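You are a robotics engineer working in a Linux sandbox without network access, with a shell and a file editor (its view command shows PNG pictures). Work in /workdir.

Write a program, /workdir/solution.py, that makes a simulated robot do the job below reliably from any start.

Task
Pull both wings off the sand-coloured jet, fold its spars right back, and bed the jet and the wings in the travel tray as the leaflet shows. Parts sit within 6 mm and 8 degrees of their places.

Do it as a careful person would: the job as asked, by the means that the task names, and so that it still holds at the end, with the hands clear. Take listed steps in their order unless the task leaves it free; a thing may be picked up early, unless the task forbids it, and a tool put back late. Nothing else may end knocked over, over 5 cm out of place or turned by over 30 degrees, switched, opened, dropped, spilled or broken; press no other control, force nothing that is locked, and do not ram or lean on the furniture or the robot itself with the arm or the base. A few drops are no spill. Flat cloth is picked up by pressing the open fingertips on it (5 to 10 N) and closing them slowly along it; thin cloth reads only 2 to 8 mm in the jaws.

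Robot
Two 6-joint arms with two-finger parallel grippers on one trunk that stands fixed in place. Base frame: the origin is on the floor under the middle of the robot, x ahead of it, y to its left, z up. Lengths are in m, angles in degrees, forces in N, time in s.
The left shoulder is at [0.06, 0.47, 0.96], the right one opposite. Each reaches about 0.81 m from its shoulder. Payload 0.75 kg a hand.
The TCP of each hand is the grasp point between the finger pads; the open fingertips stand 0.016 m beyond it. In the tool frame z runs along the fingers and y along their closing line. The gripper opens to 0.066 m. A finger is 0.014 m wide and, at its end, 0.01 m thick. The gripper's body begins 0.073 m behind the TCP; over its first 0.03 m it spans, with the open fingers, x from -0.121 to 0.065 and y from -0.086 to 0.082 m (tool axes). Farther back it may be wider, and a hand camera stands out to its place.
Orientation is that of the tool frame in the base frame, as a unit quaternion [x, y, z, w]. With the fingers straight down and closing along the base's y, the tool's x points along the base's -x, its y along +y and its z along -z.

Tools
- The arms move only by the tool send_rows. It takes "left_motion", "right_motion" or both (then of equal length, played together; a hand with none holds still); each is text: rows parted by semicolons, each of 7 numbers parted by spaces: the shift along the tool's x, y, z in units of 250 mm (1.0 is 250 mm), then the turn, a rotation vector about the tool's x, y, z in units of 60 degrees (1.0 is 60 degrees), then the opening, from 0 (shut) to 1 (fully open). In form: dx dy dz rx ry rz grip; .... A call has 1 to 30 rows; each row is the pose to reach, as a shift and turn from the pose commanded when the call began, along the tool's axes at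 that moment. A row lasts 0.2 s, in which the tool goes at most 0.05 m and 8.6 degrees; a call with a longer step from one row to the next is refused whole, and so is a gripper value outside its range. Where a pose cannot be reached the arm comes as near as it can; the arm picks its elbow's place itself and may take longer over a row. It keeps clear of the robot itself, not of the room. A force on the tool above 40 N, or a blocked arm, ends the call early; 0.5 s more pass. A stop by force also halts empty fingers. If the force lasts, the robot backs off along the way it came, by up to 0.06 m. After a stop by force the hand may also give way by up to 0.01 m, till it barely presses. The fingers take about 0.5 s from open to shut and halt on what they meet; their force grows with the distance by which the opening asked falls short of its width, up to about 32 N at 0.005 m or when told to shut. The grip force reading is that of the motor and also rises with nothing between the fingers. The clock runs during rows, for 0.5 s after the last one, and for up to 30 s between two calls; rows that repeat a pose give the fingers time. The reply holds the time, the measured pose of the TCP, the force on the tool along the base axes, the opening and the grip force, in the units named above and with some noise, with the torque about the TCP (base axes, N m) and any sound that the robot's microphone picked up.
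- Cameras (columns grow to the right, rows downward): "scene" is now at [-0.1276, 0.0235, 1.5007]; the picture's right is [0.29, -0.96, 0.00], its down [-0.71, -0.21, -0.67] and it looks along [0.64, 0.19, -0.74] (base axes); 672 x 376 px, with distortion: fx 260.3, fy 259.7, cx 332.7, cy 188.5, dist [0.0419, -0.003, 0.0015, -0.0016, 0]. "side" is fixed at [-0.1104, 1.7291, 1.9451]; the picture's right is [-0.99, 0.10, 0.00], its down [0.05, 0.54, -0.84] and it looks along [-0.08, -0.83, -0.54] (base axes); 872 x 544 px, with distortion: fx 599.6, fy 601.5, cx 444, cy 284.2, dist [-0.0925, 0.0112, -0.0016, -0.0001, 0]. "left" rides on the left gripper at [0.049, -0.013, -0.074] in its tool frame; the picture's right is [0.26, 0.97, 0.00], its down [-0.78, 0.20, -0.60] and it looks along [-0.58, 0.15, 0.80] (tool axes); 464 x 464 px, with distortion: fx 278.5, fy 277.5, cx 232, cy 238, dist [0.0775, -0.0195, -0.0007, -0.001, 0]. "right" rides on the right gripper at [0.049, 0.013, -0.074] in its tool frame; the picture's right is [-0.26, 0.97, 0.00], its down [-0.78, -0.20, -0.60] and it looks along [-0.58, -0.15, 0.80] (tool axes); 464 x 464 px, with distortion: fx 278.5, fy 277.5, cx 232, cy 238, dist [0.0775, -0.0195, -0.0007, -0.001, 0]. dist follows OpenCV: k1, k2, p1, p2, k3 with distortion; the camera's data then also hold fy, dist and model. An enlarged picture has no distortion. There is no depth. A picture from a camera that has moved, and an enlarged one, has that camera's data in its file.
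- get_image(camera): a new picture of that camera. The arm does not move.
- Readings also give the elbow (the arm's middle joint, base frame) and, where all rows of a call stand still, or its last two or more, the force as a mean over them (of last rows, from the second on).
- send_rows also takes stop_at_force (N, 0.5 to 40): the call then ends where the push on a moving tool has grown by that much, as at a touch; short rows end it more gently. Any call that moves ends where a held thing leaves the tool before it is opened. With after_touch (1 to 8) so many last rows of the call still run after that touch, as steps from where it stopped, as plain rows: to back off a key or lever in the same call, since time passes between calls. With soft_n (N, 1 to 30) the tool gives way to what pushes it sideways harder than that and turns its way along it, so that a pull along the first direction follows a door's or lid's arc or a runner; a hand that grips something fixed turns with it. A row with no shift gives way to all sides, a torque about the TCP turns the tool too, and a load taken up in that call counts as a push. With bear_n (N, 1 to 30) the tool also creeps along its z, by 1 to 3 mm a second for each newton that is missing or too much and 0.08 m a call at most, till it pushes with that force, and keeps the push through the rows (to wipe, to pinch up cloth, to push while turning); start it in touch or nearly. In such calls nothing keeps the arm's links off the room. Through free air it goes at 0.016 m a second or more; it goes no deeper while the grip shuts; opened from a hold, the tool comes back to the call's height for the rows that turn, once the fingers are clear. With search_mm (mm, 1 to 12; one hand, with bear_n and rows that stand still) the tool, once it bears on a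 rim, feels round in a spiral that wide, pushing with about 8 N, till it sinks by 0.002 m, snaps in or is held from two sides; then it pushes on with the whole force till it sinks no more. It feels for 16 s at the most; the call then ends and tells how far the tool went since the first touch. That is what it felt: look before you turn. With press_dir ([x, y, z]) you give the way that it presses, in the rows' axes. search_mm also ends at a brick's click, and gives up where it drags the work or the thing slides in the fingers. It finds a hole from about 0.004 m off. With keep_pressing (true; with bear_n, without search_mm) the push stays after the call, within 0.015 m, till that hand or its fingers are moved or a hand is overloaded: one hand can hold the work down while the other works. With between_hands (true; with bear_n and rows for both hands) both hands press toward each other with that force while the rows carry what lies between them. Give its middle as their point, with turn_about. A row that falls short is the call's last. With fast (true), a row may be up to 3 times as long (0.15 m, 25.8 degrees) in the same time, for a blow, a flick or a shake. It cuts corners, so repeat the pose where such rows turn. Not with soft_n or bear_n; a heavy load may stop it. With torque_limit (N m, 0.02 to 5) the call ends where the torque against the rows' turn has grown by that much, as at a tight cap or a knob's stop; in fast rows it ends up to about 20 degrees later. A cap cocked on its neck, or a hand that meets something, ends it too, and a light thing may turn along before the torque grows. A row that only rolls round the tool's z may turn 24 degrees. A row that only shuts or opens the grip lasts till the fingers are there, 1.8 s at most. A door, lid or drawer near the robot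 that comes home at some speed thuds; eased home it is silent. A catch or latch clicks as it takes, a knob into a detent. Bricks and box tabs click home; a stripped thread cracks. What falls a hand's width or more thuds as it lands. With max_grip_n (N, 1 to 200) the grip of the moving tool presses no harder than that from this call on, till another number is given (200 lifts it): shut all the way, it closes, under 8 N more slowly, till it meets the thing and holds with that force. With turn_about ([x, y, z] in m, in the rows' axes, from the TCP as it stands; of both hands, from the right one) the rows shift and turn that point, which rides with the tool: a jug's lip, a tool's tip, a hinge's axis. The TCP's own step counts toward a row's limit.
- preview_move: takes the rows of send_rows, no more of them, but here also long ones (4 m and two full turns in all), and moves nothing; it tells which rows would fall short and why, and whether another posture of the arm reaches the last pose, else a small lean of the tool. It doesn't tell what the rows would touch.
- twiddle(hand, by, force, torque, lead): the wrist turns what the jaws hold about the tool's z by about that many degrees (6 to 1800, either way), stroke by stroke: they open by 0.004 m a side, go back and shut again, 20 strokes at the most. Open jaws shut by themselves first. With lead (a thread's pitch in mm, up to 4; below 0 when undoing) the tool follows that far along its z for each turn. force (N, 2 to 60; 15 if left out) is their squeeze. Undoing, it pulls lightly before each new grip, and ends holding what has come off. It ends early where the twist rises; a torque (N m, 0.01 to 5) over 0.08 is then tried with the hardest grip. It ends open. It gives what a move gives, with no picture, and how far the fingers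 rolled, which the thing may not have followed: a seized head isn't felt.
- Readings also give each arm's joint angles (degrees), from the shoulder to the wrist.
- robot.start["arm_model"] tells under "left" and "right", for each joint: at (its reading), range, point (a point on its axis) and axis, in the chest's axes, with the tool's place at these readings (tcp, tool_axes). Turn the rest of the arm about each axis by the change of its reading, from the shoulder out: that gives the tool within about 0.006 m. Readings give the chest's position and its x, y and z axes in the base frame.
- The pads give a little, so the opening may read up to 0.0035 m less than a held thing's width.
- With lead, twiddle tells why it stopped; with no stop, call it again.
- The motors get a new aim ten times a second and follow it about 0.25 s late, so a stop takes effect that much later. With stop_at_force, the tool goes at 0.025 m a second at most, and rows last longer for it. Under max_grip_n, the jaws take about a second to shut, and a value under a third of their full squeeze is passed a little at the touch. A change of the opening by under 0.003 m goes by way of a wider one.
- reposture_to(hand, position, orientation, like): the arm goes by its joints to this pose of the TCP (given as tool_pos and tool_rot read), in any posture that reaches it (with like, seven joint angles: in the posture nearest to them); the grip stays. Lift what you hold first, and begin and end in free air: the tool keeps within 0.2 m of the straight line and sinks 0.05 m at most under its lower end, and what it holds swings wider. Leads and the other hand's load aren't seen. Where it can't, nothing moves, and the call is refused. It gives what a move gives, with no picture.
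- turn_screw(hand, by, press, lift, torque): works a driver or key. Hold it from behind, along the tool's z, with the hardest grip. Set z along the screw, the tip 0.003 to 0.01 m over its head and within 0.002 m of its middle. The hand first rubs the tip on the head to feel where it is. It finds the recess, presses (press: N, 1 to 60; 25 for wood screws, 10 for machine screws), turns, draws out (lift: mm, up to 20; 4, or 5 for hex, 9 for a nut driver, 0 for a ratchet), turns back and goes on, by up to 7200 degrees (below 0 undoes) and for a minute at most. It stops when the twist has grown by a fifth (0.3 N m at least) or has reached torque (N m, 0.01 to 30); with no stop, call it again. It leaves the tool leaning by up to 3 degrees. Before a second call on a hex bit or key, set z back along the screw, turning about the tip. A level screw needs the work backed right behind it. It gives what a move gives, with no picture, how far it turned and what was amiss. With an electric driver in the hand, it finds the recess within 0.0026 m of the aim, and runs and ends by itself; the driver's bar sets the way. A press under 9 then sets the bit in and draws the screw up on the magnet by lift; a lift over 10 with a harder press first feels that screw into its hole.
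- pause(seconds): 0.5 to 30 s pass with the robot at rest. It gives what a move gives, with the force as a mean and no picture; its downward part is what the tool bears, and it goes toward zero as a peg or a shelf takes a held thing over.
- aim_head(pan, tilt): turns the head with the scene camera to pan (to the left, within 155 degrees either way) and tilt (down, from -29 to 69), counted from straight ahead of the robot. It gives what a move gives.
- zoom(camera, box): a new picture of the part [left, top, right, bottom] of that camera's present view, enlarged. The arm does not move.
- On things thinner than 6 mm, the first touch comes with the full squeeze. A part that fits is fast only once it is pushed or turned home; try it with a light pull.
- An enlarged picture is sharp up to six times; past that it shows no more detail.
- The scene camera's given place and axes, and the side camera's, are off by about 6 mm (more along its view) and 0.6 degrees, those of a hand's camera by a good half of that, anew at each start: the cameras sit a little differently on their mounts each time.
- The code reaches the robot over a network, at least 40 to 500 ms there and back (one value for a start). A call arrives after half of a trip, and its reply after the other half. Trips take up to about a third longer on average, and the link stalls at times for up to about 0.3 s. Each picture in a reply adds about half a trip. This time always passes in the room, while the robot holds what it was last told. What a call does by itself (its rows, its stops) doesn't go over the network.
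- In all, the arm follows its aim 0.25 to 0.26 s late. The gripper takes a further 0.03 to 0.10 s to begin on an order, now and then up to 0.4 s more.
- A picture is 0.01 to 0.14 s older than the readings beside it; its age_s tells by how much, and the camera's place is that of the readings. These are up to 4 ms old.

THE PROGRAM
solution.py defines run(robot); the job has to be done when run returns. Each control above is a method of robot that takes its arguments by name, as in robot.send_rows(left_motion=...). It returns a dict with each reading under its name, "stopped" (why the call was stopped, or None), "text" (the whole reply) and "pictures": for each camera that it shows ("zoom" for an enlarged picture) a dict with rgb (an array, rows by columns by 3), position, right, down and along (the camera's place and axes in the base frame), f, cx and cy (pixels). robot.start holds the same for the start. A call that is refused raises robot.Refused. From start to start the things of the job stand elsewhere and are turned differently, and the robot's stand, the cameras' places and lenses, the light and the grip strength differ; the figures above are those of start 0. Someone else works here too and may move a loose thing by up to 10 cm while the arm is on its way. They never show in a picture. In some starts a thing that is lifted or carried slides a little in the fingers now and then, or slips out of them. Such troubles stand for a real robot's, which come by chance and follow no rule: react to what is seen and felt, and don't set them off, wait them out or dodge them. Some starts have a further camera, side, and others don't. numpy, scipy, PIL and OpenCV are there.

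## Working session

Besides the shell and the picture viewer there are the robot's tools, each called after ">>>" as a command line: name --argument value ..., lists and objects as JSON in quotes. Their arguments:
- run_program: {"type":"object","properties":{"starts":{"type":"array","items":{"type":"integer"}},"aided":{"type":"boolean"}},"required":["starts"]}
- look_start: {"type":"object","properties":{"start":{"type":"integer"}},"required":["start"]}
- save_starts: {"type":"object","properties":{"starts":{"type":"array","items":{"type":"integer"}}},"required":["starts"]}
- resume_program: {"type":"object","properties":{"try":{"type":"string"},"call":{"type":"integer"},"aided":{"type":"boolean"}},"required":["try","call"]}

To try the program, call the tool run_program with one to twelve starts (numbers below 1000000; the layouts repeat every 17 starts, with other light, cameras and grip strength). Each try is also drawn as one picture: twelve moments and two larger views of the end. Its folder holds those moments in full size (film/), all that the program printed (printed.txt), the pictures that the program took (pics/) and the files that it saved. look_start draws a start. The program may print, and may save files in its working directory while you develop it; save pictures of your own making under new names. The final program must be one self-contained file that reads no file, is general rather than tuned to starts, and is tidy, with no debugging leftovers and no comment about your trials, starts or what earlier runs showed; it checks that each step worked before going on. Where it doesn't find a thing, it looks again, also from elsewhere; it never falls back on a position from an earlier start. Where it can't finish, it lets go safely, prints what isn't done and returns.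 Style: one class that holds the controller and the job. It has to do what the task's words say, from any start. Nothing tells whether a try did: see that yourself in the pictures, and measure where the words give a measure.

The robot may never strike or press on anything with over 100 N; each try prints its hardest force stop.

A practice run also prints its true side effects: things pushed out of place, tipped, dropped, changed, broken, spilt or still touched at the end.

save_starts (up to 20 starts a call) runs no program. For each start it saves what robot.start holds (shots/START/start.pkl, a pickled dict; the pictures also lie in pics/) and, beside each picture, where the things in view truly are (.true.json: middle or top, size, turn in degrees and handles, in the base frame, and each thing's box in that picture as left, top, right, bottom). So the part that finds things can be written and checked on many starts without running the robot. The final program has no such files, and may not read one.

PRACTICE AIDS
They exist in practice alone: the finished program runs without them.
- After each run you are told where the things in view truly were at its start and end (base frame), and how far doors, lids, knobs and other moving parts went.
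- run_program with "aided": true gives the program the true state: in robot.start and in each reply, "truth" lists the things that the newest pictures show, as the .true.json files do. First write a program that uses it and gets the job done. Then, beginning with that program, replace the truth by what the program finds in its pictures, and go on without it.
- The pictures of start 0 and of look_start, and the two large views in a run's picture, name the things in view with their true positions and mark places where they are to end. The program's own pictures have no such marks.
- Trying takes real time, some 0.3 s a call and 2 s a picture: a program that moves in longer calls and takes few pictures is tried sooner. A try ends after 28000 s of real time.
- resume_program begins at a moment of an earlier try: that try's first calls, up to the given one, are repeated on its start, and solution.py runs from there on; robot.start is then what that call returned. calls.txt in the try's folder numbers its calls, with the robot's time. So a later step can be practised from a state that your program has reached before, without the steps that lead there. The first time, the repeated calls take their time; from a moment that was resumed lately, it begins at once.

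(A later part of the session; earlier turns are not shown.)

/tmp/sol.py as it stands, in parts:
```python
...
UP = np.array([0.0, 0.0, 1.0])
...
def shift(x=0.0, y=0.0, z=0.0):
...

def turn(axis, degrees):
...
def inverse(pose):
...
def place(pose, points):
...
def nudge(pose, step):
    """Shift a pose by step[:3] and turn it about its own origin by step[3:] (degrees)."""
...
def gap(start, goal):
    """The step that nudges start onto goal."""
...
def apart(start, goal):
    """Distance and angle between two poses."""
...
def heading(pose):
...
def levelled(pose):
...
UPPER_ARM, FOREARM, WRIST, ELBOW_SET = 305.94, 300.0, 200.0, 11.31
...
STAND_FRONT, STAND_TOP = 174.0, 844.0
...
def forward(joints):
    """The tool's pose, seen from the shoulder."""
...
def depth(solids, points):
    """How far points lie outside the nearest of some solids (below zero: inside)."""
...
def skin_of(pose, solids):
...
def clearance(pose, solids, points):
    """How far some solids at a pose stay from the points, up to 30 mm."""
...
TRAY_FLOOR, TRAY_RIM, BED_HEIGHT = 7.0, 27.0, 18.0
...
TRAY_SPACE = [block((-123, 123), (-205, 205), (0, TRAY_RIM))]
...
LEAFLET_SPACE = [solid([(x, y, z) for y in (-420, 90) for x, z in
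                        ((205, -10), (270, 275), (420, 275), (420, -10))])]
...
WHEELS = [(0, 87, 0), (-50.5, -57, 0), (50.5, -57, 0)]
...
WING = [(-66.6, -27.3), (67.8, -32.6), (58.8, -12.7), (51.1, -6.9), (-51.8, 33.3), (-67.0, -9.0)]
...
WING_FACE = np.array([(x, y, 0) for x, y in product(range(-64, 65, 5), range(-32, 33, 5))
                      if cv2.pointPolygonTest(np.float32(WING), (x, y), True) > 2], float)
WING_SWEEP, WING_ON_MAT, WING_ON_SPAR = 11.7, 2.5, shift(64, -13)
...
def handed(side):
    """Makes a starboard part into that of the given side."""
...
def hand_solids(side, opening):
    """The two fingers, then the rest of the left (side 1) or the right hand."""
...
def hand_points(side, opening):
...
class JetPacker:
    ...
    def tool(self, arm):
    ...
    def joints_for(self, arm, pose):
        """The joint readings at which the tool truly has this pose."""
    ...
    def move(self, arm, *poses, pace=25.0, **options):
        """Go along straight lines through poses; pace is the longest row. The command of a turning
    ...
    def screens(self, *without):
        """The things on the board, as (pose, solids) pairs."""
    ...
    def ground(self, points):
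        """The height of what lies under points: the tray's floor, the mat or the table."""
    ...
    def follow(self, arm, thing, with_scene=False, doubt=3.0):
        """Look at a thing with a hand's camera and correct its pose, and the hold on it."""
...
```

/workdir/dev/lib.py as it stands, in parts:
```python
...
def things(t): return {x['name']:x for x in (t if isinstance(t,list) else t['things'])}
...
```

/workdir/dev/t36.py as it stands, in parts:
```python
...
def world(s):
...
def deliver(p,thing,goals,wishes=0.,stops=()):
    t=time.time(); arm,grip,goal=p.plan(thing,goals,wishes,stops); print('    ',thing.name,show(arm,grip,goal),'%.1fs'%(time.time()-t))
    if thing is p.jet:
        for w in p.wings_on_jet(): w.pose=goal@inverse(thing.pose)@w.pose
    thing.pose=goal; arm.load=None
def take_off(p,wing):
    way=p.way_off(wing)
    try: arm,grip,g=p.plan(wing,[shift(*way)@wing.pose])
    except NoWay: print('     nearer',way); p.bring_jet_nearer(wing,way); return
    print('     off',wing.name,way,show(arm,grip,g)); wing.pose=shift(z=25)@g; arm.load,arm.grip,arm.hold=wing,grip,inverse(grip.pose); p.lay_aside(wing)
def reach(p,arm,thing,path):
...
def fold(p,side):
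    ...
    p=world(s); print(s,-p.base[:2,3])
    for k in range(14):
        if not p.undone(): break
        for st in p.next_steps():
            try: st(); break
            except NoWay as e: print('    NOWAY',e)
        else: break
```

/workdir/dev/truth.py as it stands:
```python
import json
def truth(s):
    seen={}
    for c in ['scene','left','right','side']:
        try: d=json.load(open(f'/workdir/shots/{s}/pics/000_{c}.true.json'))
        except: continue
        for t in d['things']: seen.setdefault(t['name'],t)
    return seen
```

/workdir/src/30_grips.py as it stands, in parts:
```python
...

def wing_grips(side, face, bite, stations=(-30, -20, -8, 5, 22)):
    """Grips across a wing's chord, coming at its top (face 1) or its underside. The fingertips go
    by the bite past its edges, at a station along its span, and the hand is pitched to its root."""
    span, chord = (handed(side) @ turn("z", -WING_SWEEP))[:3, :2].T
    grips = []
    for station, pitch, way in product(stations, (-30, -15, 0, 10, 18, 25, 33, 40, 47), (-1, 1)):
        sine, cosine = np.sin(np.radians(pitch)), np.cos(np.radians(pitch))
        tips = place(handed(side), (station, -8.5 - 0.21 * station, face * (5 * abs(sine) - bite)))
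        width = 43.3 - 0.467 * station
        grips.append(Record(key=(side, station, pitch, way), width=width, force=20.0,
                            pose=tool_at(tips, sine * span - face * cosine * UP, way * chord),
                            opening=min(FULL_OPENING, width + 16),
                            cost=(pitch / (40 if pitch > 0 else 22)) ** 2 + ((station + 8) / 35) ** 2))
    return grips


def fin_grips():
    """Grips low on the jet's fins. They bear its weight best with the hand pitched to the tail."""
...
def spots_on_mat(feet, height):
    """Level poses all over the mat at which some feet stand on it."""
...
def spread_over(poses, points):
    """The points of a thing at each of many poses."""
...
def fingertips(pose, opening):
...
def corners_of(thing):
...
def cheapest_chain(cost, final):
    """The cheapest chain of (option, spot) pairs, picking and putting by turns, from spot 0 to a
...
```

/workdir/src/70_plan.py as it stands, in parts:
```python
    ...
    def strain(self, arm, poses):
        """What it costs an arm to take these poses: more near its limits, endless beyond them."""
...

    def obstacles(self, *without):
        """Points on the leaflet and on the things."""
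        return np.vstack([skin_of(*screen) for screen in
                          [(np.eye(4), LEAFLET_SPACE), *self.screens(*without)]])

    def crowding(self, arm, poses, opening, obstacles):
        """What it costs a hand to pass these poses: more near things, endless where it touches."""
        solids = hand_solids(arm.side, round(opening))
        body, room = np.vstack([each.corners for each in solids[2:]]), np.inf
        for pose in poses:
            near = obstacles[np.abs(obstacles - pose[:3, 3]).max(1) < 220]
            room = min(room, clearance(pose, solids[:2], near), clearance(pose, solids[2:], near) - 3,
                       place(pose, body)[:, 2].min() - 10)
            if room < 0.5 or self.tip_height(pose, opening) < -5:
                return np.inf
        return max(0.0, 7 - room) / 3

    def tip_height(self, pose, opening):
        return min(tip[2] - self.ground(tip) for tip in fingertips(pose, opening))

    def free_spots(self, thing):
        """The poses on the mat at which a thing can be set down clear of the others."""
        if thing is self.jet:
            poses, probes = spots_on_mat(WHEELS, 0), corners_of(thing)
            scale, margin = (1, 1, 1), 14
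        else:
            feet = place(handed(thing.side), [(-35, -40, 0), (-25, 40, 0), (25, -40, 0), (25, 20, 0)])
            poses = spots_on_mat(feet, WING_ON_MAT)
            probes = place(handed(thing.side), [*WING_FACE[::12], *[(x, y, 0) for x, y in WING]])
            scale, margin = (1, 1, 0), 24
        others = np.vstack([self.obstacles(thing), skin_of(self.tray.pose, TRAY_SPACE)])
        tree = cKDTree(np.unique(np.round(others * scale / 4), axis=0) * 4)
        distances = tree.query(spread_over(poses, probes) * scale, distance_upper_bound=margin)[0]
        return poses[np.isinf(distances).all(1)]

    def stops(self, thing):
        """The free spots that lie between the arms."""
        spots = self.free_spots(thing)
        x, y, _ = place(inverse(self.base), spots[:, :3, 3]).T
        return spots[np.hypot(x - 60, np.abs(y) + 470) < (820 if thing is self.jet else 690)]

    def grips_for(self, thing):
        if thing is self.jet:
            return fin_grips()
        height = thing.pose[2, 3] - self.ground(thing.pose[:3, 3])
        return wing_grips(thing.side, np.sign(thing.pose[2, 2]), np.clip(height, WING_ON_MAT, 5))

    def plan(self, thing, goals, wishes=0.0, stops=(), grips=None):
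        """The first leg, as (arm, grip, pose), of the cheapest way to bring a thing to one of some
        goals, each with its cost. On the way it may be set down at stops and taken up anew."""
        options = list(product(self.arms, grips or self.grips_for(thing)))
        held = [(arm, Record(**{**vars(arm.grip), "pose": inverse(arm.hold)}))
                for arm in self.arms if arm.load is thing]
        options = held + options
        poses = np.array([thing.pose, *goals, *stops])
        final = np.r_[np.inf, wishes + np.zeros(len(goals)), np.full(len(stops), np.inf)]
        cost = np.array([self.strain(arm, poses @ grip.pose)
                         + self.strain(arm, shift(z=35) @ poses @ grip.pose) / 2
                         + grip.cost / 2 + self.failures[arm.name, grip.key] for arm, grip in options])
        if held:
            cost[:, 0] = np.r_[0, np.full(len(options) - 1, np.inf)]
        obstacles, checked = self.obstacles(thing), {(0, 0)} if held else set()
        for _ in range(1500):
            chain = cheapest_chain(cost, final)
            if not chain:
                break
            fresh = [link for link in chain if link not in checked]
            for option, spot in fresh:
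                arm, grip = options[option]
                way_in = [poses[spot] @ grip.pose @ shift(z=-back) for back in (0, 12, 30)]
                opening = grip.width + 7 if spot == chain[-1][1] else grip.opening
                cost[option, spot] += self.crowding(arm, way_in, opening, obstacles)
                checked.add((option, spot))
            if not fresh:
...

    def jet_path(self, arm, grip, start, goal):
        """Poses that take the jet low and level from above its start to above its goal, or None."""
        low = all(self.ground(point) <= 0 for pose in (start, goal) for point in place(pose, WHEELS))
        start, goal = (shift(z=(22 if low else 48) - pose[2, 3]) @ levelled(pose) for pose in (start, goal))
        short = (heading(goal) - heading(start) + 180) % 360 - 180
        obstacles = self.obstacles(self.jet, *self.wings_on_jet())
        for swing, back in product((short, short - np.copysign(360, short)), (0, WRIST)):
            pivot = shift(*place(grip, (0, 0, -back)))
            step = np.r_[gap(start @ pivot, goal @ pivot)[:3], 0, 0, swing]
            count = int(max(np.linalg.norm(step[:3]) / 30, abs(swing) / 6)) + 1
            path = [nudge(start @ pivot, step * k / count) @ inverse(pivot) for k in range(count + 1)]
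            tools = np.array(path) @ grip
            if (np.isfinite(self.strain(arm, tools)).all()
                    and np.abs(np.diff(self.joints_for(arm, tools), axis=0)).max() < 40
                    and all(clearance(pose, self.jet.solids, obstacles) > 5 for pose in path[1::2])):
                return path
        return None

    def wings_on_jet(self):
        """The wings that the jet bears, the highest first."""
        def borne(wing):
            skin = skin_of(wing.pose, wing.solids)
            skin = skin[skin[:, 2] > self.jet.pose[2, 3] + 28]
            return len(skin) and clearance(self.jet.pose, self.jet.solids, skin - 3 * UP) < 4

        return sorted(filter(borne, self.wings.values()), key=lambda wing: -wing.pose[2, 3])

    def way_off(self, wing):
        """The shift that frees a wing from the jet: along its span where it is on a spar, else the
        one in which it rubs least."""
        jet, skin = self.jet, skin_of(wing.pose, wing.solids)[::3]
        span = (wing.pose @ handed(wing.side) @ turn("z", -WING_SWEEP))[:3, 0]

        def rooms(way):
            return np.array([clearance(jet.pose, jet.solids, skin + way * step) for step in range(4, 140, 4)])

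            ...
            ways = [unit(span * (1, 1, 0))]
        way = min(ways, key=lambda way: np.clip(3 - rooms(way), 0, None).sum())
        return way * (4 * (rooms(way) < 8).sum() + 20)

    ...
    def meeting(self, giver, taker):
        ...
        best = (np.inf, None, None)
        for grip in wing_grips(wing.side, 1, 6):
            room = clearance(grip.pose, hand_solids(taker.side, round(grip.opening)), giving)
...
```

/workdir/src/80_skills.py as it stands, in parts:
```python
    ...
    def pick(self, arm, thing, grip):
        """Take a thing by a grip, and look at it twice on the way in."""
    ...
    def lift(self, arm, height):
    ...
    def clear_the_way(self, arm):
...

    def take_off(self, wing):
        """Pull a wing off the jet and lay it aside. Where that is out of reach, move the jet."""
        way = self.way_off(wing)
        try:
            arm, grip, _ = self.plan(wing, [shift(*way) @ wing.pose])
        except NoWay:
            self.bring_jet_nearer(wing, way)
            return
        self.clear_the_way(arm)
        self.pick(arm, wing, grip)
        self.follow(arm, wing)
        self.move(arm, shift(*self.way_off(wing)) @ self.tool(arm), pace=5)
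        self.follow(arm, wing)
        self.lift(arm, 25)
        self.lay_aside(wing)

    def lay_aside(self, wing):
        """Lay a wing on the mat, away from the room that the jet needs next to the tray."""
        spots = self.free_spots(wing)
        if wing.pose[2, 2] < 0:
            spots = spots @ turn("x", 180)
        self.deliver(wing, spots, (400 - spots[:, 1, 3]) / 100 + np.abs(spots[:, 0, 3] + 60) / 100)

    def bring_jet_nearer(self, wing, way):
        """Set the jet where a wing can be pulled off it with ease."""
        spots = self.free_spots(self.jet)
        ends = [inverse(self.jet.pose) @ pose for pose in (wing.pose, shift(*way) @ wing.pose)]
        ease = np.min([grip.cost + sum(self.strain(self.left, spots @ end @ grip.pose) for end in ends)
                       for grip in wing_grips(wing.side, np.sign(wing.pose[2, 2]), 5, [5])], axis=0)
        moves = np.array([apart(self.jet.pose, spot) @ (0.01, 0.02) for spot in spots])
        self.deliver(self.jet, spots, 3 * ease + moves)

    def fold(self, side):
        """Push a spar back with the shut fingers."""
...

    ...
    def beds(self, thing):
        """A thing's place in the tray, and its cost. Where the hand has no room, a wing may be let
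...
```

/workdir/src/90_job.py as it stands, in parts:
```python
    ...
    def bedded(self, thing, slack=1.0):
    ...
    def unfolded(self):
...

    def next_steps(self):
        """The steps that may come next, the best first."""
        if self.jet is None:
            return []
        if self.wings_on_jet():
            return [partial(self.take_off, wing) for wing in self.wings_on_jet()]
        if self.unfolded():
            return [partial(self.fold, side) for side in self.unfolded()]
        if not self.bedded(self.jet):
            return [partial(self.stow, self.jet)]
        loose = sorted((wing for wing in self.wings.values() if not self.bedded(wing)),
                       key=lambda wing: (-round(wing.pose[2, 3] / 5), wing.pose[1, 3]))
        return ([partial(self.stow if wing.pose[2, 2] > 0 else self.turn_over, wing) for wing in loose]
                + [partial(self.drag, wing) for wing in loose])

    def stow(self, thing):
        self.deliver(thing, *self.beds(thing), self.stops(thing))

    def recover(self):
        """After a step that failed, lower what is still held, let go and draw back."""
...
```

```bash
cd /workdir && python3 - <<'E'
p='/workdir/src/70_plan.py'; s=open(p).read()
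a=s.index("    def obstacles(self"); b=s.index("    def stops(self")
s=s[:a]+'''    def obstacles(self, *without):
        """Points on the things."""
        return np.vstack([skin_of(*screen) for screen in self.screens(*without)])

    def crowding(self, arm, poses, opening, obstacles):
        """What it costs a hand to pass these poses: more near things, endless where it touches."""
        solids, points = hand_solids(arm.side, round(opening)), hand_points(arm.side, round(opening))
        body, room = np.vstack([each.corners for each in solids[2:]]), np.inf
        for pose in poses:
            x, _, z = place(arm.shoulder @ forward(self.joints_for(arm, pose)), points).T
            near = obstacles[np.abs(obstacles - pose[:3, 3]).max(1) < 220]
            room = min(room, clearance(pose, solids[:2], near), clearance(pose, solids[2:], near) - 3,
                       place(pose, body)[:, 2].min() - 10, np.maximum(x - STAND_FRONT, z - STAND_TOP).min(),
                       depth(LEAFLET_SPACE, place(pose, points)).min() - 5)
            if room < 0.5 or self.tip_height(pose, opening) < -5:
                return np.inf
        return max(0.0, 7 - room) / 3

    def tip_height(self, pose, opening):
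        tips = fingertips(pose, opening)
        return (tips[:, 2] - self.ground(tips)).min()

    def free_spots(self, thing):
        """The poses on the mat at which a thing can be set down clear of the others."""
        if thing is self.jet:
            poses, probes = spots_on_mat(WHEELS, 0), corners_of(thing)
            scale, margin = (1, 1, 1), 14
        else:
            feet = place(handed(thing.side), [(-35, -30, 0), (-25, 35, 0), (20, -30, 0), (20, 15, 0)])
            poses = spots_on_mat(feet, WING_ON_MAT)
            probes = place(handed(thing.side), [*WING_FACE[::12], *[(x, y, 0) for x, y in WING]])
            scale, margin = (1, 1, 0.7), 18
        others = np.vstack([self.obstacles(thing, *self.wings_on_jet() * (thing is self.jet)),
                            skin_of(self.tray.pose, TRAY_SPACE)])
        tree = cKDTree(np.unique(np.round(others * scale / 4), axis=0) * 4)
        probes = spread_over(poses, probes)
        free = np.isinf(tree.query(probes * scale, distance_upper_bound=margin)[0])
        return poses[(free & (depth(LEAFLET_SPACE, probes) > margin)).all(1)]

'''+s[b:]
a=s.index("    def grips_for(self"); b=s.index("    def plan(self")
s=s[:a]+'''    def grips_for(self, thing):
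        if thing is self.jet:
            return fin_grips()
        bite = np.clip(thing.pose[2, 3] - self.ground(thing.pose[:3, 3]), WING_ON_MAT, 4.5)
        stations = (-30, -20, -8, 5, 22) + (36, 50) * (bite > 4 and not self.ground(thing.pose[:3, 3]) > 0)
        return wing_grips(thing.side, np.sign(thing.pose[2, 2]), bite, stations)

'''+s[b:]
s=s.replace("""        for _ in range(1500):
            chain = cheapest_chain(cost, final)
            if not chain:
                break
""","""        while chain := cheapest_chain(cost, final):
""")
a=s.index("    def jet_path(self"); b=s.index("    def way_off(self")
s=s[:a]+'''    def jet_path(self, arm, grip, start, goal):
        """Poses that take the jet low and level from above its start to above its goal, or None."""
        low = all(self.ground(place(pose, WHEELS)).max() <= 0 for pose in (start, goal))
        start, goal = (shift(z=(22 if low else 48) - pose[2, 3]) @ levelled(pose) for pose in (start, goal))
        short = (heading(goal) - heading(start) + 180) % 360 - 180
        touching = [wing for wing in self.wings.values()
                    if clearance(self.jet.pose, self.jet.solids, skin_of(wing.pose, wing.solids)) < 5]
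        obstacles = self.obstacles(self.jet, *touching)
        for swing, back in product((short, short - np.copysign(360, short)), (0, WRIST)):
            pivot = shift(*place(grip, (0, 0, -back)))
            step = np.r_[gap(start @ pivot, goal @ pivot)[:3], 0, 0, swing]
            count = int(max(np.linalg.norm(step[:3]) / 30, abs(swing) / 6)) + 1
            path = np.array([nudge(start @ pivot, step * k / count) @ inverse(pivot) for k in range(count + 1)])
            if (abs(swing) < 200 and np.isfinite(self.strain(arm, path @ grip)).all()
                    and np.abs(np.diff(self.joints_for(arm, path @ grip), axis=0)).max() < 25
                    and depth(LEAFLET_SPACE, spread_over(path, corners_of(self.jet))).min() > 10
                    and all(clearance(pose, self.jet.solids, obstacles) > 5 for pose in path[1::2])
                    and np.isfinite(self.crowding(arm, path[1::2] @ grip, 2, obstacles))):
                return list(path)
        return None

    def wings_on_jet(self):
        """The wings that the jet bears, the highest first."""
        def borne(wing):
            skin = skin_of(wing.pose, wing.solids)
            skin = skin[skin[:, 2] > self.jet.pose[2, 3] + 28]
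            return len(skin) and clearance(self.jet.pose, self.jet.solids, skin - 3 * UP) < 4

        return sorted(filter(borne, self.wings.values()), key=lambda wing: -wing.pose[2, 3])

    def aloft(self, wing):
        corners = place(wing.pose, corners_of(wing))
        return (corners[:, 2] - self.ground(corners)).min() > 8

'''+s[b:]
open(p,'w').write(s)

p='/workdir/src/30_grips.py'; s=open(p).read()
s=s.replace("def wing_grips(side, face, bite, stations=(-30, -20, -8, 5, 22)):","def wing_grips(side, face, bite, stations):")
s=s.replace("(-30, -15, 0, 10, 18, 25, 33, 40, 47)","(-42, -30, -15, 0, 10, 18, 25, 33, 40, 47)")
s=s.replace("(pitch / (40 if pitch > 0 else 22)) ** 2 + ((station + 8) / 35) ** 2","(pitch / (40 if pitch > 0 else 28)) ** 2 + ((station + 8) / 35) ** 2")
open(p,'w').write(s)
p='/workdir/src/70_plan.py'; s=open(p).read()
s=s.replace("wing_grips(wing.side, 1, 6):","wing_grips(wing.side, 1, 5, (-30, -20, -8, 5)):")
open(p,'w').write(s)

p='/workdir/src/80_skills.py'; s=open(p).read()
a=s.index("    def take_off(self"); b=s.index("    def fold(self")
s=s[:a]+'''    def take_off(self, wing):
        """Pull a wing off the jet and lay it aside."""
        arm, grip, _ = self.plan(wing, [shift(*self.way_off(wing)) @ wing.pose])
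        self.clear_the_way(arm)
        self.pick(arm, wing, grip)
        self.follow(arm, wing)
        self.move(arm, shift(*self.way_off(wing)) @ self.tool(arm), pace=5)
        self.follow(arm, wing)
        self.lift(arm, 25)
        self.lay_aside(wing)

    def lay_aside(self, wing):
        """Lay a wing on the mat, away from the room that the jet needs next to the tray."""
        spots = self.free_spots(wing)
        if wing.pose[2, 2] < 0:
            spots = spots @ turn("x", 180)
        self.deliver(wing, spots, (400 - spots[:, 1, 3]) / 100 + np.abs(spots[:, 0, 3] + 60) / 100)

    def bring_jet_nearer(self, wing):
        """Set the jet where a wing can be pulled off it with ease."""
        spots, obstacles = self.free_spots(self.jet), self.obstacles(wing)
        ends = [inverse(self.jet.pose) @ pose for pose in (wing.pose, shift(*self.way_off(wing)) @ wing.pose)]
        ease = np.full(len(spots), np.inf)
        for grip in self.grips_for(wing):
            room = min(clearance(wing.pose @ grip.pose @ shift(z=-back), hand_solids(1, round(grip.opening)),
                                 obstacles) for back in (0, 12, 30))
            if room > 1.5:
                ease = np.minimum(ease, grip.cost / 2 + max(0, 7 - room) / 3
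                                  + sum(self.strain(self.left, spots @ end @ grip.pose) for end in ends))
        moves = np.array([apart(self.jet.pose, spot) @ (0.01, 0.02) for spot in spots])
        self.deliver(self.jet, spots, 3 * ease + moves)

'''+s[b:]
open(p,'w').write(s)

p='/workdir/src/90_job.py'; s=open(p).read()
a=s.index("    def next_steps(self"); b=s.index("    def stow(self")
s=s[:a]+'''    def next_steps(self):
        """The steps that may come next, the best first, each with what it is done to."""
        if self.jet is None:
            return []
        borne = self.wings_on_jet()
        aloft = list(filter(self.aloft, borne))
        loose = sorted((wing for wing in self.wings.values() if not self.bedded(wing)),
                       key=lambda wing: (-round(wing.pose[2, 3] / 5), wing.pose[1, 3]))
        steps = list(product([self.take_off], borne))
        if aloft:
            return steps + list(product([self.bring_jet_nearer, self.drag], aloft))
        if self.unfolded():
            return steps + list(product([self.fold], self.unfolded()))
        if not self.bedded(self.jet):
            return steps + [(self.stow, self.jet)] + list(product([self.lay_aside], loose))
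        return ([(self.stow if wing.pose[2, 2] > 0 else self.turn_over, wing) for wing in loose]
                + list(product([self.drag], loose)))

'''+s[b:]
open(p,'w').write(s)
E
cd dev && python3 - <<'E'
s=open('t36.py').read()
s=s.replace("""    try: arm,grip,g=p.plan(wing,[shift(*way)@wing.pose])
    except NoWay: print('     nearer',way); p.bring_jet_nearer(wing,way); return
""","""    arm,grip,g=p.plan(wing,[shift(*way)@wing.pose])
""")
s=s.replace("""        for st in p.next_steps():
            try: st(); break
            except NoWay as e: print('    NOWAY',e)""","""        for st,x in p.next_steps():
            try: st(x); break
            except NoWay as e: print('    NOWAY',st.__name__,e); p.left.load=p.right.load=None""")
s=s.replace("    thing.pose=goal; arm.load=None","    thing.pose=goal if p.ground(goal[:3,3])<=0 else p.beds(thing)[0][0]; arm.load=None")
s=s.replace("for k in range(14)","for k in range(12)")
open('t36.py','w').write(s)
E
(python3 t36.py 0 1 2 3 7 11 > /tmp/a.txt 2>&1 &  python3 t36.py 12 13 14 15 16 24 4 > /tmp/b.txt 2>&1; wait); cat /tmp/a.txt /tmp/b.txt | grep -v "fingers jet"
```

```text
0 [505.   0.]
    NOWAY take_off no way was found to move the starboard wing
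     jet l(-1, 0, 1)->[-40. 300.   0.]-75 0.3s
     off starboard wing [  29. -108.   -0.] l(-8, 10, 1)->[-26.  90.  44.]-63 t3
     starboard wing l(-8, 10, 1)->[ 80. 380.   2.]-60 1.9s
     jet l(1, 20, 1)->[-20.  80.   0.]-75 0.3s
     jet r(1, 35, -1)->[ -20. -215.    7.]0 0.3s
Traceback (most recent call last):
  File "/workdir/dev/t36.py", line 53, in <module>
    try: st(x); break
         ~~^^^
  File "/tmp/sol.py", line 1699, in stow
    self.deliver(thing, *self.beds(thing), self.stops(thing))
    ~~~~~~~~~~~~^^^^^^^^^^^^^^^^^^^^^^^^^^^^^^^^^^^^^^^^^^^^^
  File "/workdir/dev/t36.py", line 24, in deliver
    t=time.time(); arm,grip,goal=p.plan(thing,goals,wishes,stops); print('    ',thing.name,show(arm,grip,goal),'%.1fs'%(time.time()-t))
                                 ~~~~~~^^^^^^^^^^^^^^^^^^^^^^^^^^
  File "/tmp/sol.py", line 1334, in plan
    options = list(product(self.arms, grips or self.grips_for(thing)))
                                               ~~~~~~~~~~~~~~^^^^^^^
  File "/tmp/sol.py", line 1328, in grips_for
    stations = (-30, -20, -8, 5, 22) + (36, 50) * (bite > 4 and not self.ground(thing.pose[:3, 3]) > 0)
                                       ~~~~~~~~~^~~~~~~~~~~~~~~~~~~~~~~~~~~~~~~~~~~~~~~~~~~~~~~~~~~~~~~
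TypeError: can't multiply sequence by non-int of type 'numpy.bool'
12 [455. -50.]
     jet r(1, 45, 1)->[ -20. -215.    7.]0 0.3s
Traceback (most recent call last):
  File "/workdir/dev/t36.py", line 53, in <module>
    try: st(x); break
         ~~^^^
  File "/tmp/sol.py", line 1699, in stow
    self.deliver(thing, *self.beds(thing), self.stops(thing))
    ~~~~~~~~~~~~^^^^^^^^^^^^^^^^^^^^^^^^^^^^^^^^^^^^^^^^^^^^^
  File "/workdir/dev/t36.py", line 24, in deliver
    t=time.time(); arm,grip,goal=p.plan(thing,goals,wishes,stops); print('    ',thing.name,show(arm,grip,goal),'%.1fs'%(time.time()-t))
                                 ~~~~~~^^^^^^^^^^^^^^^^^^^^^^^^^^
  File "/tmp/sol.py", line 1334, in plan
    options = list(product(self.arms, grips or self.grips_for(thing)))
                                               ~~~~~~~~~~~~~~^^^^^^^
  File "/tmp/sol.py", line 1328, in grips_for
    stations = (-30, -20, -8, 5, 22) + (36, 50) * (bite > 4 and not self.ground(thing.pose[:3, 3]) > 0)
                                       ~~~~~~~~~^~~~~~~~~~~~~~~~~~~~~~~~~~~~~~~~~~~~~~~~~~~~~~~~~~~~~~~
TypeError: can't multiply sequence by non-int of type 'numpy.bool'
```

```bash
cd /workdir && python3 - <<'E'
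p='/workdir/src/70_plan.py'; s=open(p).read()
s=s.replace("""        stations = (-30, -20, -8, 5, 22) + (36, 50) * (bite > 4 and not self.ground(thing.pose[:3, 3]) > 0)
        return wing_grips(thing.side, np.sign(thing.pose[2, 2]), bite, stations)
""","""        outer = (36, 50) if thing.pose[2, 3] > TRAY_RIM else ()
        return wing_grips(thing.side, np.sign(thing.pose[2, 2]), bite, (-30, -20, -8, 5, 22, *outer))
""")
s=s.replace("return way * (4 * (rooms(way) < 8).sum() + 20)","return way * (4 * (rooms(way) < 5).sum() + 14)")
open(p,'w').write(s)
E
cd dev; (python3 t36.py 0 1 2 3 7 11 > /tmp/a.txt 2>&1 &  python3 t36.py 12 13 14 15 16 24 4 > /tmp/b.txt 2>&1; wait); cat /tmp/a.txt /tmp/b.txt | grep -v "fingers jet"
```

```text
0 [505.   0.]
    NOWAY take_off no way was found to move the starboard wing
     jet l(-1, 0, 1)->[-80. 340.   0.]-30 0.2s
     off starboard wing [ 88. -51.  -0.] l(-8, 10, 1)->[ 70. 206.  44.]-18 t3
     starboard wing l(-8, 10, 1)->[ 40. 380.   2.]90 2.1s
     jet l(1, 35, 1)->[-20.  80.   0.]-75 0.2s
     jet r(1, 35, -1)->[ -20. -215.    7.]0 0.3s
     port wing l(-8, 0, -1)->[-120.   80.    2.]-105 3.2s
     port wing r(5, 25, -1)->[-90. -84.  20.]-90 1.4s
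     starboard wing l(-8, 0, -1)->[-120.   80.    2.]90 1.3s
     starboard wing r(5, 25, 1)->[ 50. -84.  20.]90 1.2s
1 [455. -50.]
    NOWAY take_off no way was found to move the starboard wing
     jet l(1, -20, 1)->[ 20. 320.   0.]-30 0.2s
    NOWAY take_off no way was found to move the starboard wing
     jet l(1, 35, 1)->[ 20. 320.   0.]-45 0.3s
    NOWAY take_off no way was found to move the starboard wing
     jet l(1, 35, 1)->[ 20. 320.   0.]-45 0.2s
    NOWAY take_off no way was found to move the starboard wing
     jet l(1, 35, 1)->[ 20. 320.   0.]-45 0.2s
    NOWAY take_off no way was found to move the starboard wing
     jet l(1, 35, 1)->[ 20. 320.   0.]-45 0.2s
    NOWAY take_off no way was found to move the starboard wing
     jet l(1, 35, 1)->[ 20. 320.   0.]-45 0.2s
    NOWAY take_off no way was found to move the starboard wing
     jet l(1, 35, 1)->[ 20. 320.   0.]-45 0.2s
    NOWAY take_off no way was found to move the starboard wing
     jet l(1, 35, 1)->[ 20. 320.   0.]-45 0.3s
    NOWAY take_off no way was found to move the starboard wing
     jet l(1, 35, 1)->[ 20. 320.   0.]-45 0.2s
    NOWAY take_off no way was found to move the starboard wing
     jet l(1, 35, 1)->[ 20. 320.   0.]-45 0.2s
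    NOWAY take_off no way was found to move the starboard wing
     jet l(1, 35, 1)->[ 20. 320.   0.]-45 0.2s
    NOWAY take_off no way was found to move the starboard wing
     jet l(1, 35, 1)->[ 20. 320.   0.]-45 0.2s
2 [555.   0.]
     jet l(-1, -20, 1)->[-80. 180.   0.]-60 0.1s
     jet r(1, 35, -1)->[ -20. -215.    7.]0 0.2s
     port wing l(-8, 0, -1)->[-100.   80.    2.]-135 2.4s
     port wing r(5, 33, -1)->[-90. -84.  20.]-90 0.5s
     starboard wing l(-30, 33, 1)->[-120.   80.    2.]30 3.3s
     starboard wing r(-8, 33, 1)->[ 50. -84.  28.]90 2.5s
3 [ 455. -100.]
     off port wing [-34.   0.   2.] l(5, 0, -1)->[-142.  167.   59.]1 t10
     port wing l(5, 0, -1)->[-100.  380.    2.]-150 0.9s
     jet r(-1, 35, 1)->[ -20. -215.    7.]0 0.2s
     starboard wing l(-20, 33, 1)->[-100.   60.    2.]-15 2.5s
     starboard wing r(-8, 18, 1)->[ 50. -84.  20.]90 2.3s
     port wing l(-8, 0, 1)->[-120.  140.    2.]-105 2.8s
     port wing r(-8, 18, -1)->[-90. -84.  20.]-90 1.7s
7 [505.   0.]
     off port wing [ 0.  0. 18.] l(5, 0, -1)->[-114.  172.   71.]9
     port wing l(5, 0, -1)->[-60. 380.   2.]60 0.9s
     jet r(-1, 45, 1)->[ -20. -215.    7.]0 0.2s
     flip (1, 22, 40, -1) (1, -30, 25, -1) [-35.  18. 107. -82.  76. -67.] [62. 20. 72. 13. 49. -4.]
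     starboard wing r(-30, 25, -1)->[-120.   80.    2.]90 1.4s
     starboard wing r(5, 25, 1)->[ 50. -84.  20.]90 1.3s
     port wing l(-8, 0, -1)->[-120.   80.    2.]-105 3.8s
     port wing r(5, 25, -1)->[-90. -84.  20.]-90 1.8s
11 [505. -50.]
    NOWAY take_off no way was found to move the starboard wing
     jet l(-1, -20, 1)->[-60. 280.   0.]120 0.3s
     off starboard wing [-27.  47.   3.] l(-8, -15, 1)->[ 21. 488.  46.]86 t4
     starboard wing l(-8, -15, 1)->[-120.  380.    2.]-165 1.4s
     jet l(1, 20, 1)->[-20. 180.   0.]-75 0.4s
     jet r(1, 35, -1)->[ -20. -215.    7.]0 0.4s
     port wing l(-8, -15, -1)->[-120.   80.    2.]-105 3.1s
     port wing r(-8, 18, -1)->[-90. -84.  20.]-90 1.9s
     starboard wing l(-8, 10, -1)->[-120.   80.    2.]30 1.8s
     starboard wing r(-8, 18, 1)->[ 50. -84.  20.]90 1.5s
12 [455. -50.]
     jet r(1, 45, 1)->[ -20. -215.    7.]0 0.2s
     starboard wing l(-20, 25, 1)->[-120.   60.    2.]15 1.6s
     starboard wing r(-8, 18, 1)->[ 50. -84.  20.]90 1.6s
     flip (-1, 22, 0, -1) (-1, -20, 33, -1) [-47.  23.  90. -79.  39.  49.] [ 26.  34.  86.  93.  89. 102.]
    NOWAY turn_over no way was found to move the port wing
     fingers port wing right lean 12 [ 0. 60.  0.]
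     flip (-1, 22, 0, -1) (-1, -20, 33, -1) [-47.  23.  90. -79.  39.  49.] [ 26.  34.  86.  93.  89. 102.]
    NOWAY turn_over no way was found to move the port wing
     fingers port wing right lean 12 [ 0. 60.  0.]
     flip (-1, 22, 0, -1) (-1, -20, 33, -1) [-47.  23.  90. -79.  39.  49.] [ 26.  34.  86.  93.  89. 102.]
    NOWAY turn_over no way was found to move the port wing
     fingers port wing right lean 12 [ 0. 60.  0.]
     flip (-1, 22, 0, -1) (-1, -20, 33, -1) [-47.  23.  90. -79.  39.  49.] [ 26.  34.  86.  93.  89. 102.]
    NOWAY turn_over no way was found to move the port wing
     fingers port wing right lean 12 [ 0. 60.  0.]
     flip (-1, 22, 0, -1) (-1, -20, 33, -1) [-47.  23.  90. -79.  39.  49.] [ 26.  34.  86.  93.  89. 102.]
    NOWAY turn_over no way was found to move the port wing
     fingers port wing right lean 12 [ 0. 60.  0.]
     flip (-1, 22, 0, -1) (-1, -20, 33, -1) [-47.  23.  90. -79.  39.  49.] [ 26.  34.  86.  93.  89. 102.]
    NOWAY turn_over no way was found to move the port wing
     fingers port wing right lean 12 [ 0. 60.  0.]
     flip (-1, 22, 0, -1) (-1, -20, 33, -1) [-47.  23.  90. -79.  39.  49.] [ 26.  34.  86.  93.  89. 102.]
    NOWAY turn_over no way was found to move the port wing
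     fingers port wing right lean 12 [ 0. 60.  0.]
13 [455. -50.]
     jet l(-1, 35, 1)->[ 40. 220.   0.]-60 0.4s
     jet r(1, 35, -1)->[ -20. -215.    7.]0 0.4s
    NOWAY stow no way was found to move the starboard wing
     port wing l(-8, 0, 1)->[-120.   80.    2.]-105 3.3s
    NOWAY stow no way was found to move the starboard wing
     port wing r(-8, 18, -1)->[-90. -84.  20.]-90 2.2s
    NOWAY stow no way was found to move the starboard wing
     fingers starboard wing left lean 12 [-58. -16.   0.]
    NOWAY stow no way was found to move the starboard wing
     fingers starboard wing left lean 12 [-58. -16.   0.]
    NOWAY stow no way was found to move the starboard wing
     fingers starboard wing left lean 0 [-58. -16.   0.]
    NOWAY stow no way was found to move the starboard wing
     fingers starboard wing left lean 0 [-60.   0.   0.]
    NOWAY stow no way was found to move the starboard wing
     fingers starboard wing left lean 12 [60.  0.  0.]
    NOWAY stow no way was found to move the starboard wing
     fingers starboard wing left lean 0 [-60.   0.   0.]
14 [505.   0.]
    NOWAY take_off no way was found to move the starboard wing
    NOWAY take_off no way was found to move the starboard wing
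    NOWAY take_off no way was found to move the starboard wing
     jet l(-1, 35, 1)->[  0. 200.   0.]-60 0.1s
     off starboard wing [ 0.  0. 50.] l(22, 33, 1)->[-13.  80.  70.]-29 t25
     starboard wing l(22, 33, 1)->[-60. 380.   2.]60 1.0s
     jet r(1, 35, -1)->[ -20. -215.    7.]0 0.2s
     port wing l(-8, 0, 1)->[-120.   80.    2.]-105 2.3s
     port wing r(5, 25, -1)->[-90. -84.  20.]-90 1.3s
     starboard wing l(-8, 0, -1)->[-120.   80.    2.]90 1.7s
     starboard wing r(5, 25, 1)->[ 50. -84.  20.]90 1.3s
15 [ 505. -100.]
     off port wing [-23.  19.   2.] l(5, -15, -1)->[-120.  162.   51.]17 t4
     port wing l(5, -15, -1)->[-60. 380.   2.]60 0.7s
    NOWAY take_off no way was found to move the starboard wing
     jet r(-1, 35, 1)->[-120.  300.    0.]15 0.2s
     off starboard wing [56. 35. -0.] l(5, 10, -1)->[ 79. 317.  46.]43 t11
     starboard wing l(5, 10, -1)->[ 20. 380.   2.]75 1.5s
     jet r(-1, 35, 1)->[ -20. -215.    7.]0 0.2s
     port wing l(-20, 10, -1)->[-120.  100.    2.]180 2.9s
     port wing r(-8, 18, -1)->[-90. -84.  20.]-90 1.8s
     starboard wing l(-8, -15, -1)->[-120.  120.    2.]90 2.2s
     starboard wing r(-8, 18, 1)->[ 50. -84.  20.]90 1.6s
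16 [505.   0.]
     off port wing [-76. -16.   0.] l(-8, 0, -1)->[-186.  153.   47.]0
     port wing l(-8, 0, -1)->[-60. 380.   2.]165 0.8s
     off starboard wing [ 76. -16.   0.] l(-20, 40, 1)->[206. 153.  47.]0
     starboard wing l(-20, 40, 1)->[-60. 280.   2.]-60 0.7s
     jet r(-1, 45, 1)->[ -20. -215.    7.]0 0.1s
     starboard wing l(-8, 0, -1)->[-120.   80.    2.]90 1.2s
     starboard wing r(5, 25, 1)->[ 50. -84.  20.]90 1.0s
     port wing l(-8, 0, -1)->[-120.   80.    2.]-105 2.2s
     port wing r(5, 25, -1)->[-90. -84.  20.]-90 1.2s
24 [505.   0.]
     off port wing [ 0.  0. 18.] l(5, 0, -1)->[-114.  172.   70.]9
     port wing l(5, 0, -1)->[-60. 380.   2.]60 0.8s
     off starboard wing [ 35. -41.   0.] l(5, 40, -1)->[167. 129.  47.]-61
     starboard wing l(5, 40, -1)->[-120.  380.    2.]-75 0.6s
     jet r(-1, 45, 1)->[ -20. -215.    7.]0 0.2s
     port wing l(-20, 0, 1)->[-120.   80.    2.]-105 2.4s
     port wing r(5, 25, -1)->[-90. -84.  20.]-90 1.5s
     flip (1, 22, 0, -1) (1, -20, 25, -1) [-28.  28. 102. -95.  83. -92.] [ 46.  23.  87.  86.  39. -55.]
     starboard wing r(-20, 25, -1)->[-120.   80.    2.]90 1.9s
     starboard wing r(5, 25, 1)->[ 50. -84.  20.]90 1.1s
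4 [455. -50.]
     jet l(-1, 35, 1)->[  0. 220.   0.]-45 0.2s
     jet r(1, 35, -1)->[ -20. -215.    7.]0 0.3s
     port wing l(-8, 0, 1)->[-120.   80.    2.]-105 2.7s
     starboard wing l(-20, 25, -1)->[-20.  80.   2.]15 1.9s
     port wing r(5, 25, -1)->[-90. -84.  20.]-90 1.3s
     starboard wing r(-8, 18, 1)->[ 50. -84.  20.]90 1.6s
```

```bash
cd /workdir && python3 - <<'E'
p='/workdir/src/70_plan.py'; s=open(p).read()
s=s.replace("""            return fin_grips()
        bite =""","""            return fin_grips()
        if any(arm.load is thing for arm in self.arms):
            return wing_grips(thing.side, 1, WING_ON_MAT, STATIONS)
        bite =""")
s=s.replace("""        outer = (36, 50) if thing.pose[2, 3] > TRAY_RIM else ()
        return wing_grips(thing.side, np.sign(thing.pose[2, 2]), bite, (-30, -20, -8, 5, 22, *outer))
""","""        outer = (36, 50) if thing.pose[2, 3] > TRAY_RIM else ()
        return wing_grips(thing.side, np.sign(thing.pose[2, 2]), bite, STATIONS + outer)
""")
s=s.replace("wing_grips(wing.side, 1, 5, (-30, -20, -8, 5)):","wing_grips(wing.side, 1, 5, STATIONS):")
open(p,'w').write(s)
p='/workdir/src/30_grips.py'; s=open(p).read()
s=s.replace("def wing_grips(","STATIONS = (-30, -20, -8, 5, 22)\n\n\ndef wing_grips(",1)
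open(p,'w').write(s)
E
cd dev; cat > t43.py <<'E'
from t36 import *
np.set_printoptions(precision=1)
p=world(1); w=p.wings[1]; goal=shift(20,320,0)@turn('z',-45); w.pose=goal@inverse(p.jet.pose)@w.pose; p.jet.pose=goal
way=p.way_off(w); print(way, w.pose[:3,3], heading(w.pose)); obs=p.obstacles(w)
for g in p.grips_for(w):
    room = min(clearance(w.pose @ g.pose @ shift(z=-back), hand_solids(1, round(g.opening)), obs) for back in (0, 12, 30))
    if room>-1:
        T=w.pose@g.pose; E=shift(*way)@T
        print(g.key,'%.1f'%room,[ '%.1f'%p.strain(p.left,x) for x in (T,shift(z=35)@T,E,shift(z=35)@E)],p.crowding(p.left,[T],g.opening,obs),p.crowding(p.left,[E],g.width+7,obs))
E
python3 t43.py; python3 t36.py 12 | grep -v fingers
```

```text
[-8.4 14.6 14.1] [-115.7  258.6   41.6] -98.26084968336677
(1, 36, -42, -1) -0.3 ['0.1', '0.0', '0.1', '0.0'] inf inf
(1, 36, -42, 1) -0.3 ['0.0', '0.0', '0.0', '0.0'] inf inf
(1, 36, -30, -1) -0.7 ['0.0', '0.0', '0.0', '0.0'] inf inf
(1, 36, -30, 1) -0.7 ['0.0', '0.0', '0.0', '0.0'] inf inf
(1, 50, -42, -1) 3.9 ['0.1', '0.0', '0.1', '0.0'] 1.0386421794612086 inf
(1, 50, -42, 1) 3.9 ['0.0', '0.0', '0.0', '0.0'] 1.0386421794612086 inf
(1, 50, -30, -1) 2.5 ['0.0', '0.0', '0.0', '0.0'] 1.5113868105276727 inf
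(1, 50, -30, 1) 3.1 ['0.0', '0.0', '0.0', '0.0'] 1.3121390936611537 inf
(1, 50, -15, -1) -0.1 ['0.0', '0.0', '0.0', '0.0'] inf inf
(1, 50, -15, 1) 1.2 ['0.0', '0.0', '0.0', '0.0'] 1.9288974923042872 inf
12 [455. -50.]
     jet r(1, 45, 1)->[ -20. -215.    7.]0 0.3s
     starboard wing l(-20, 25, 1)->[-120.   60.    2.]15 2.0s
     starboard wing r(-8, 18, 1)->[ 50. -84.  20.]90 2.3s
     flip (-1, 22, 0, -1) (-1, -20, 33, -1) [-47.  23.  90. -79.  39.  49.] [ 26.  34.  86.  93.  89. 102.]
     port wing r(-20, 33, -1)->[-120.   40.    2.]165 3.7s
     port wing r(-8, 18, -1)->[-90. -84.  20.]-90 2.8s
```

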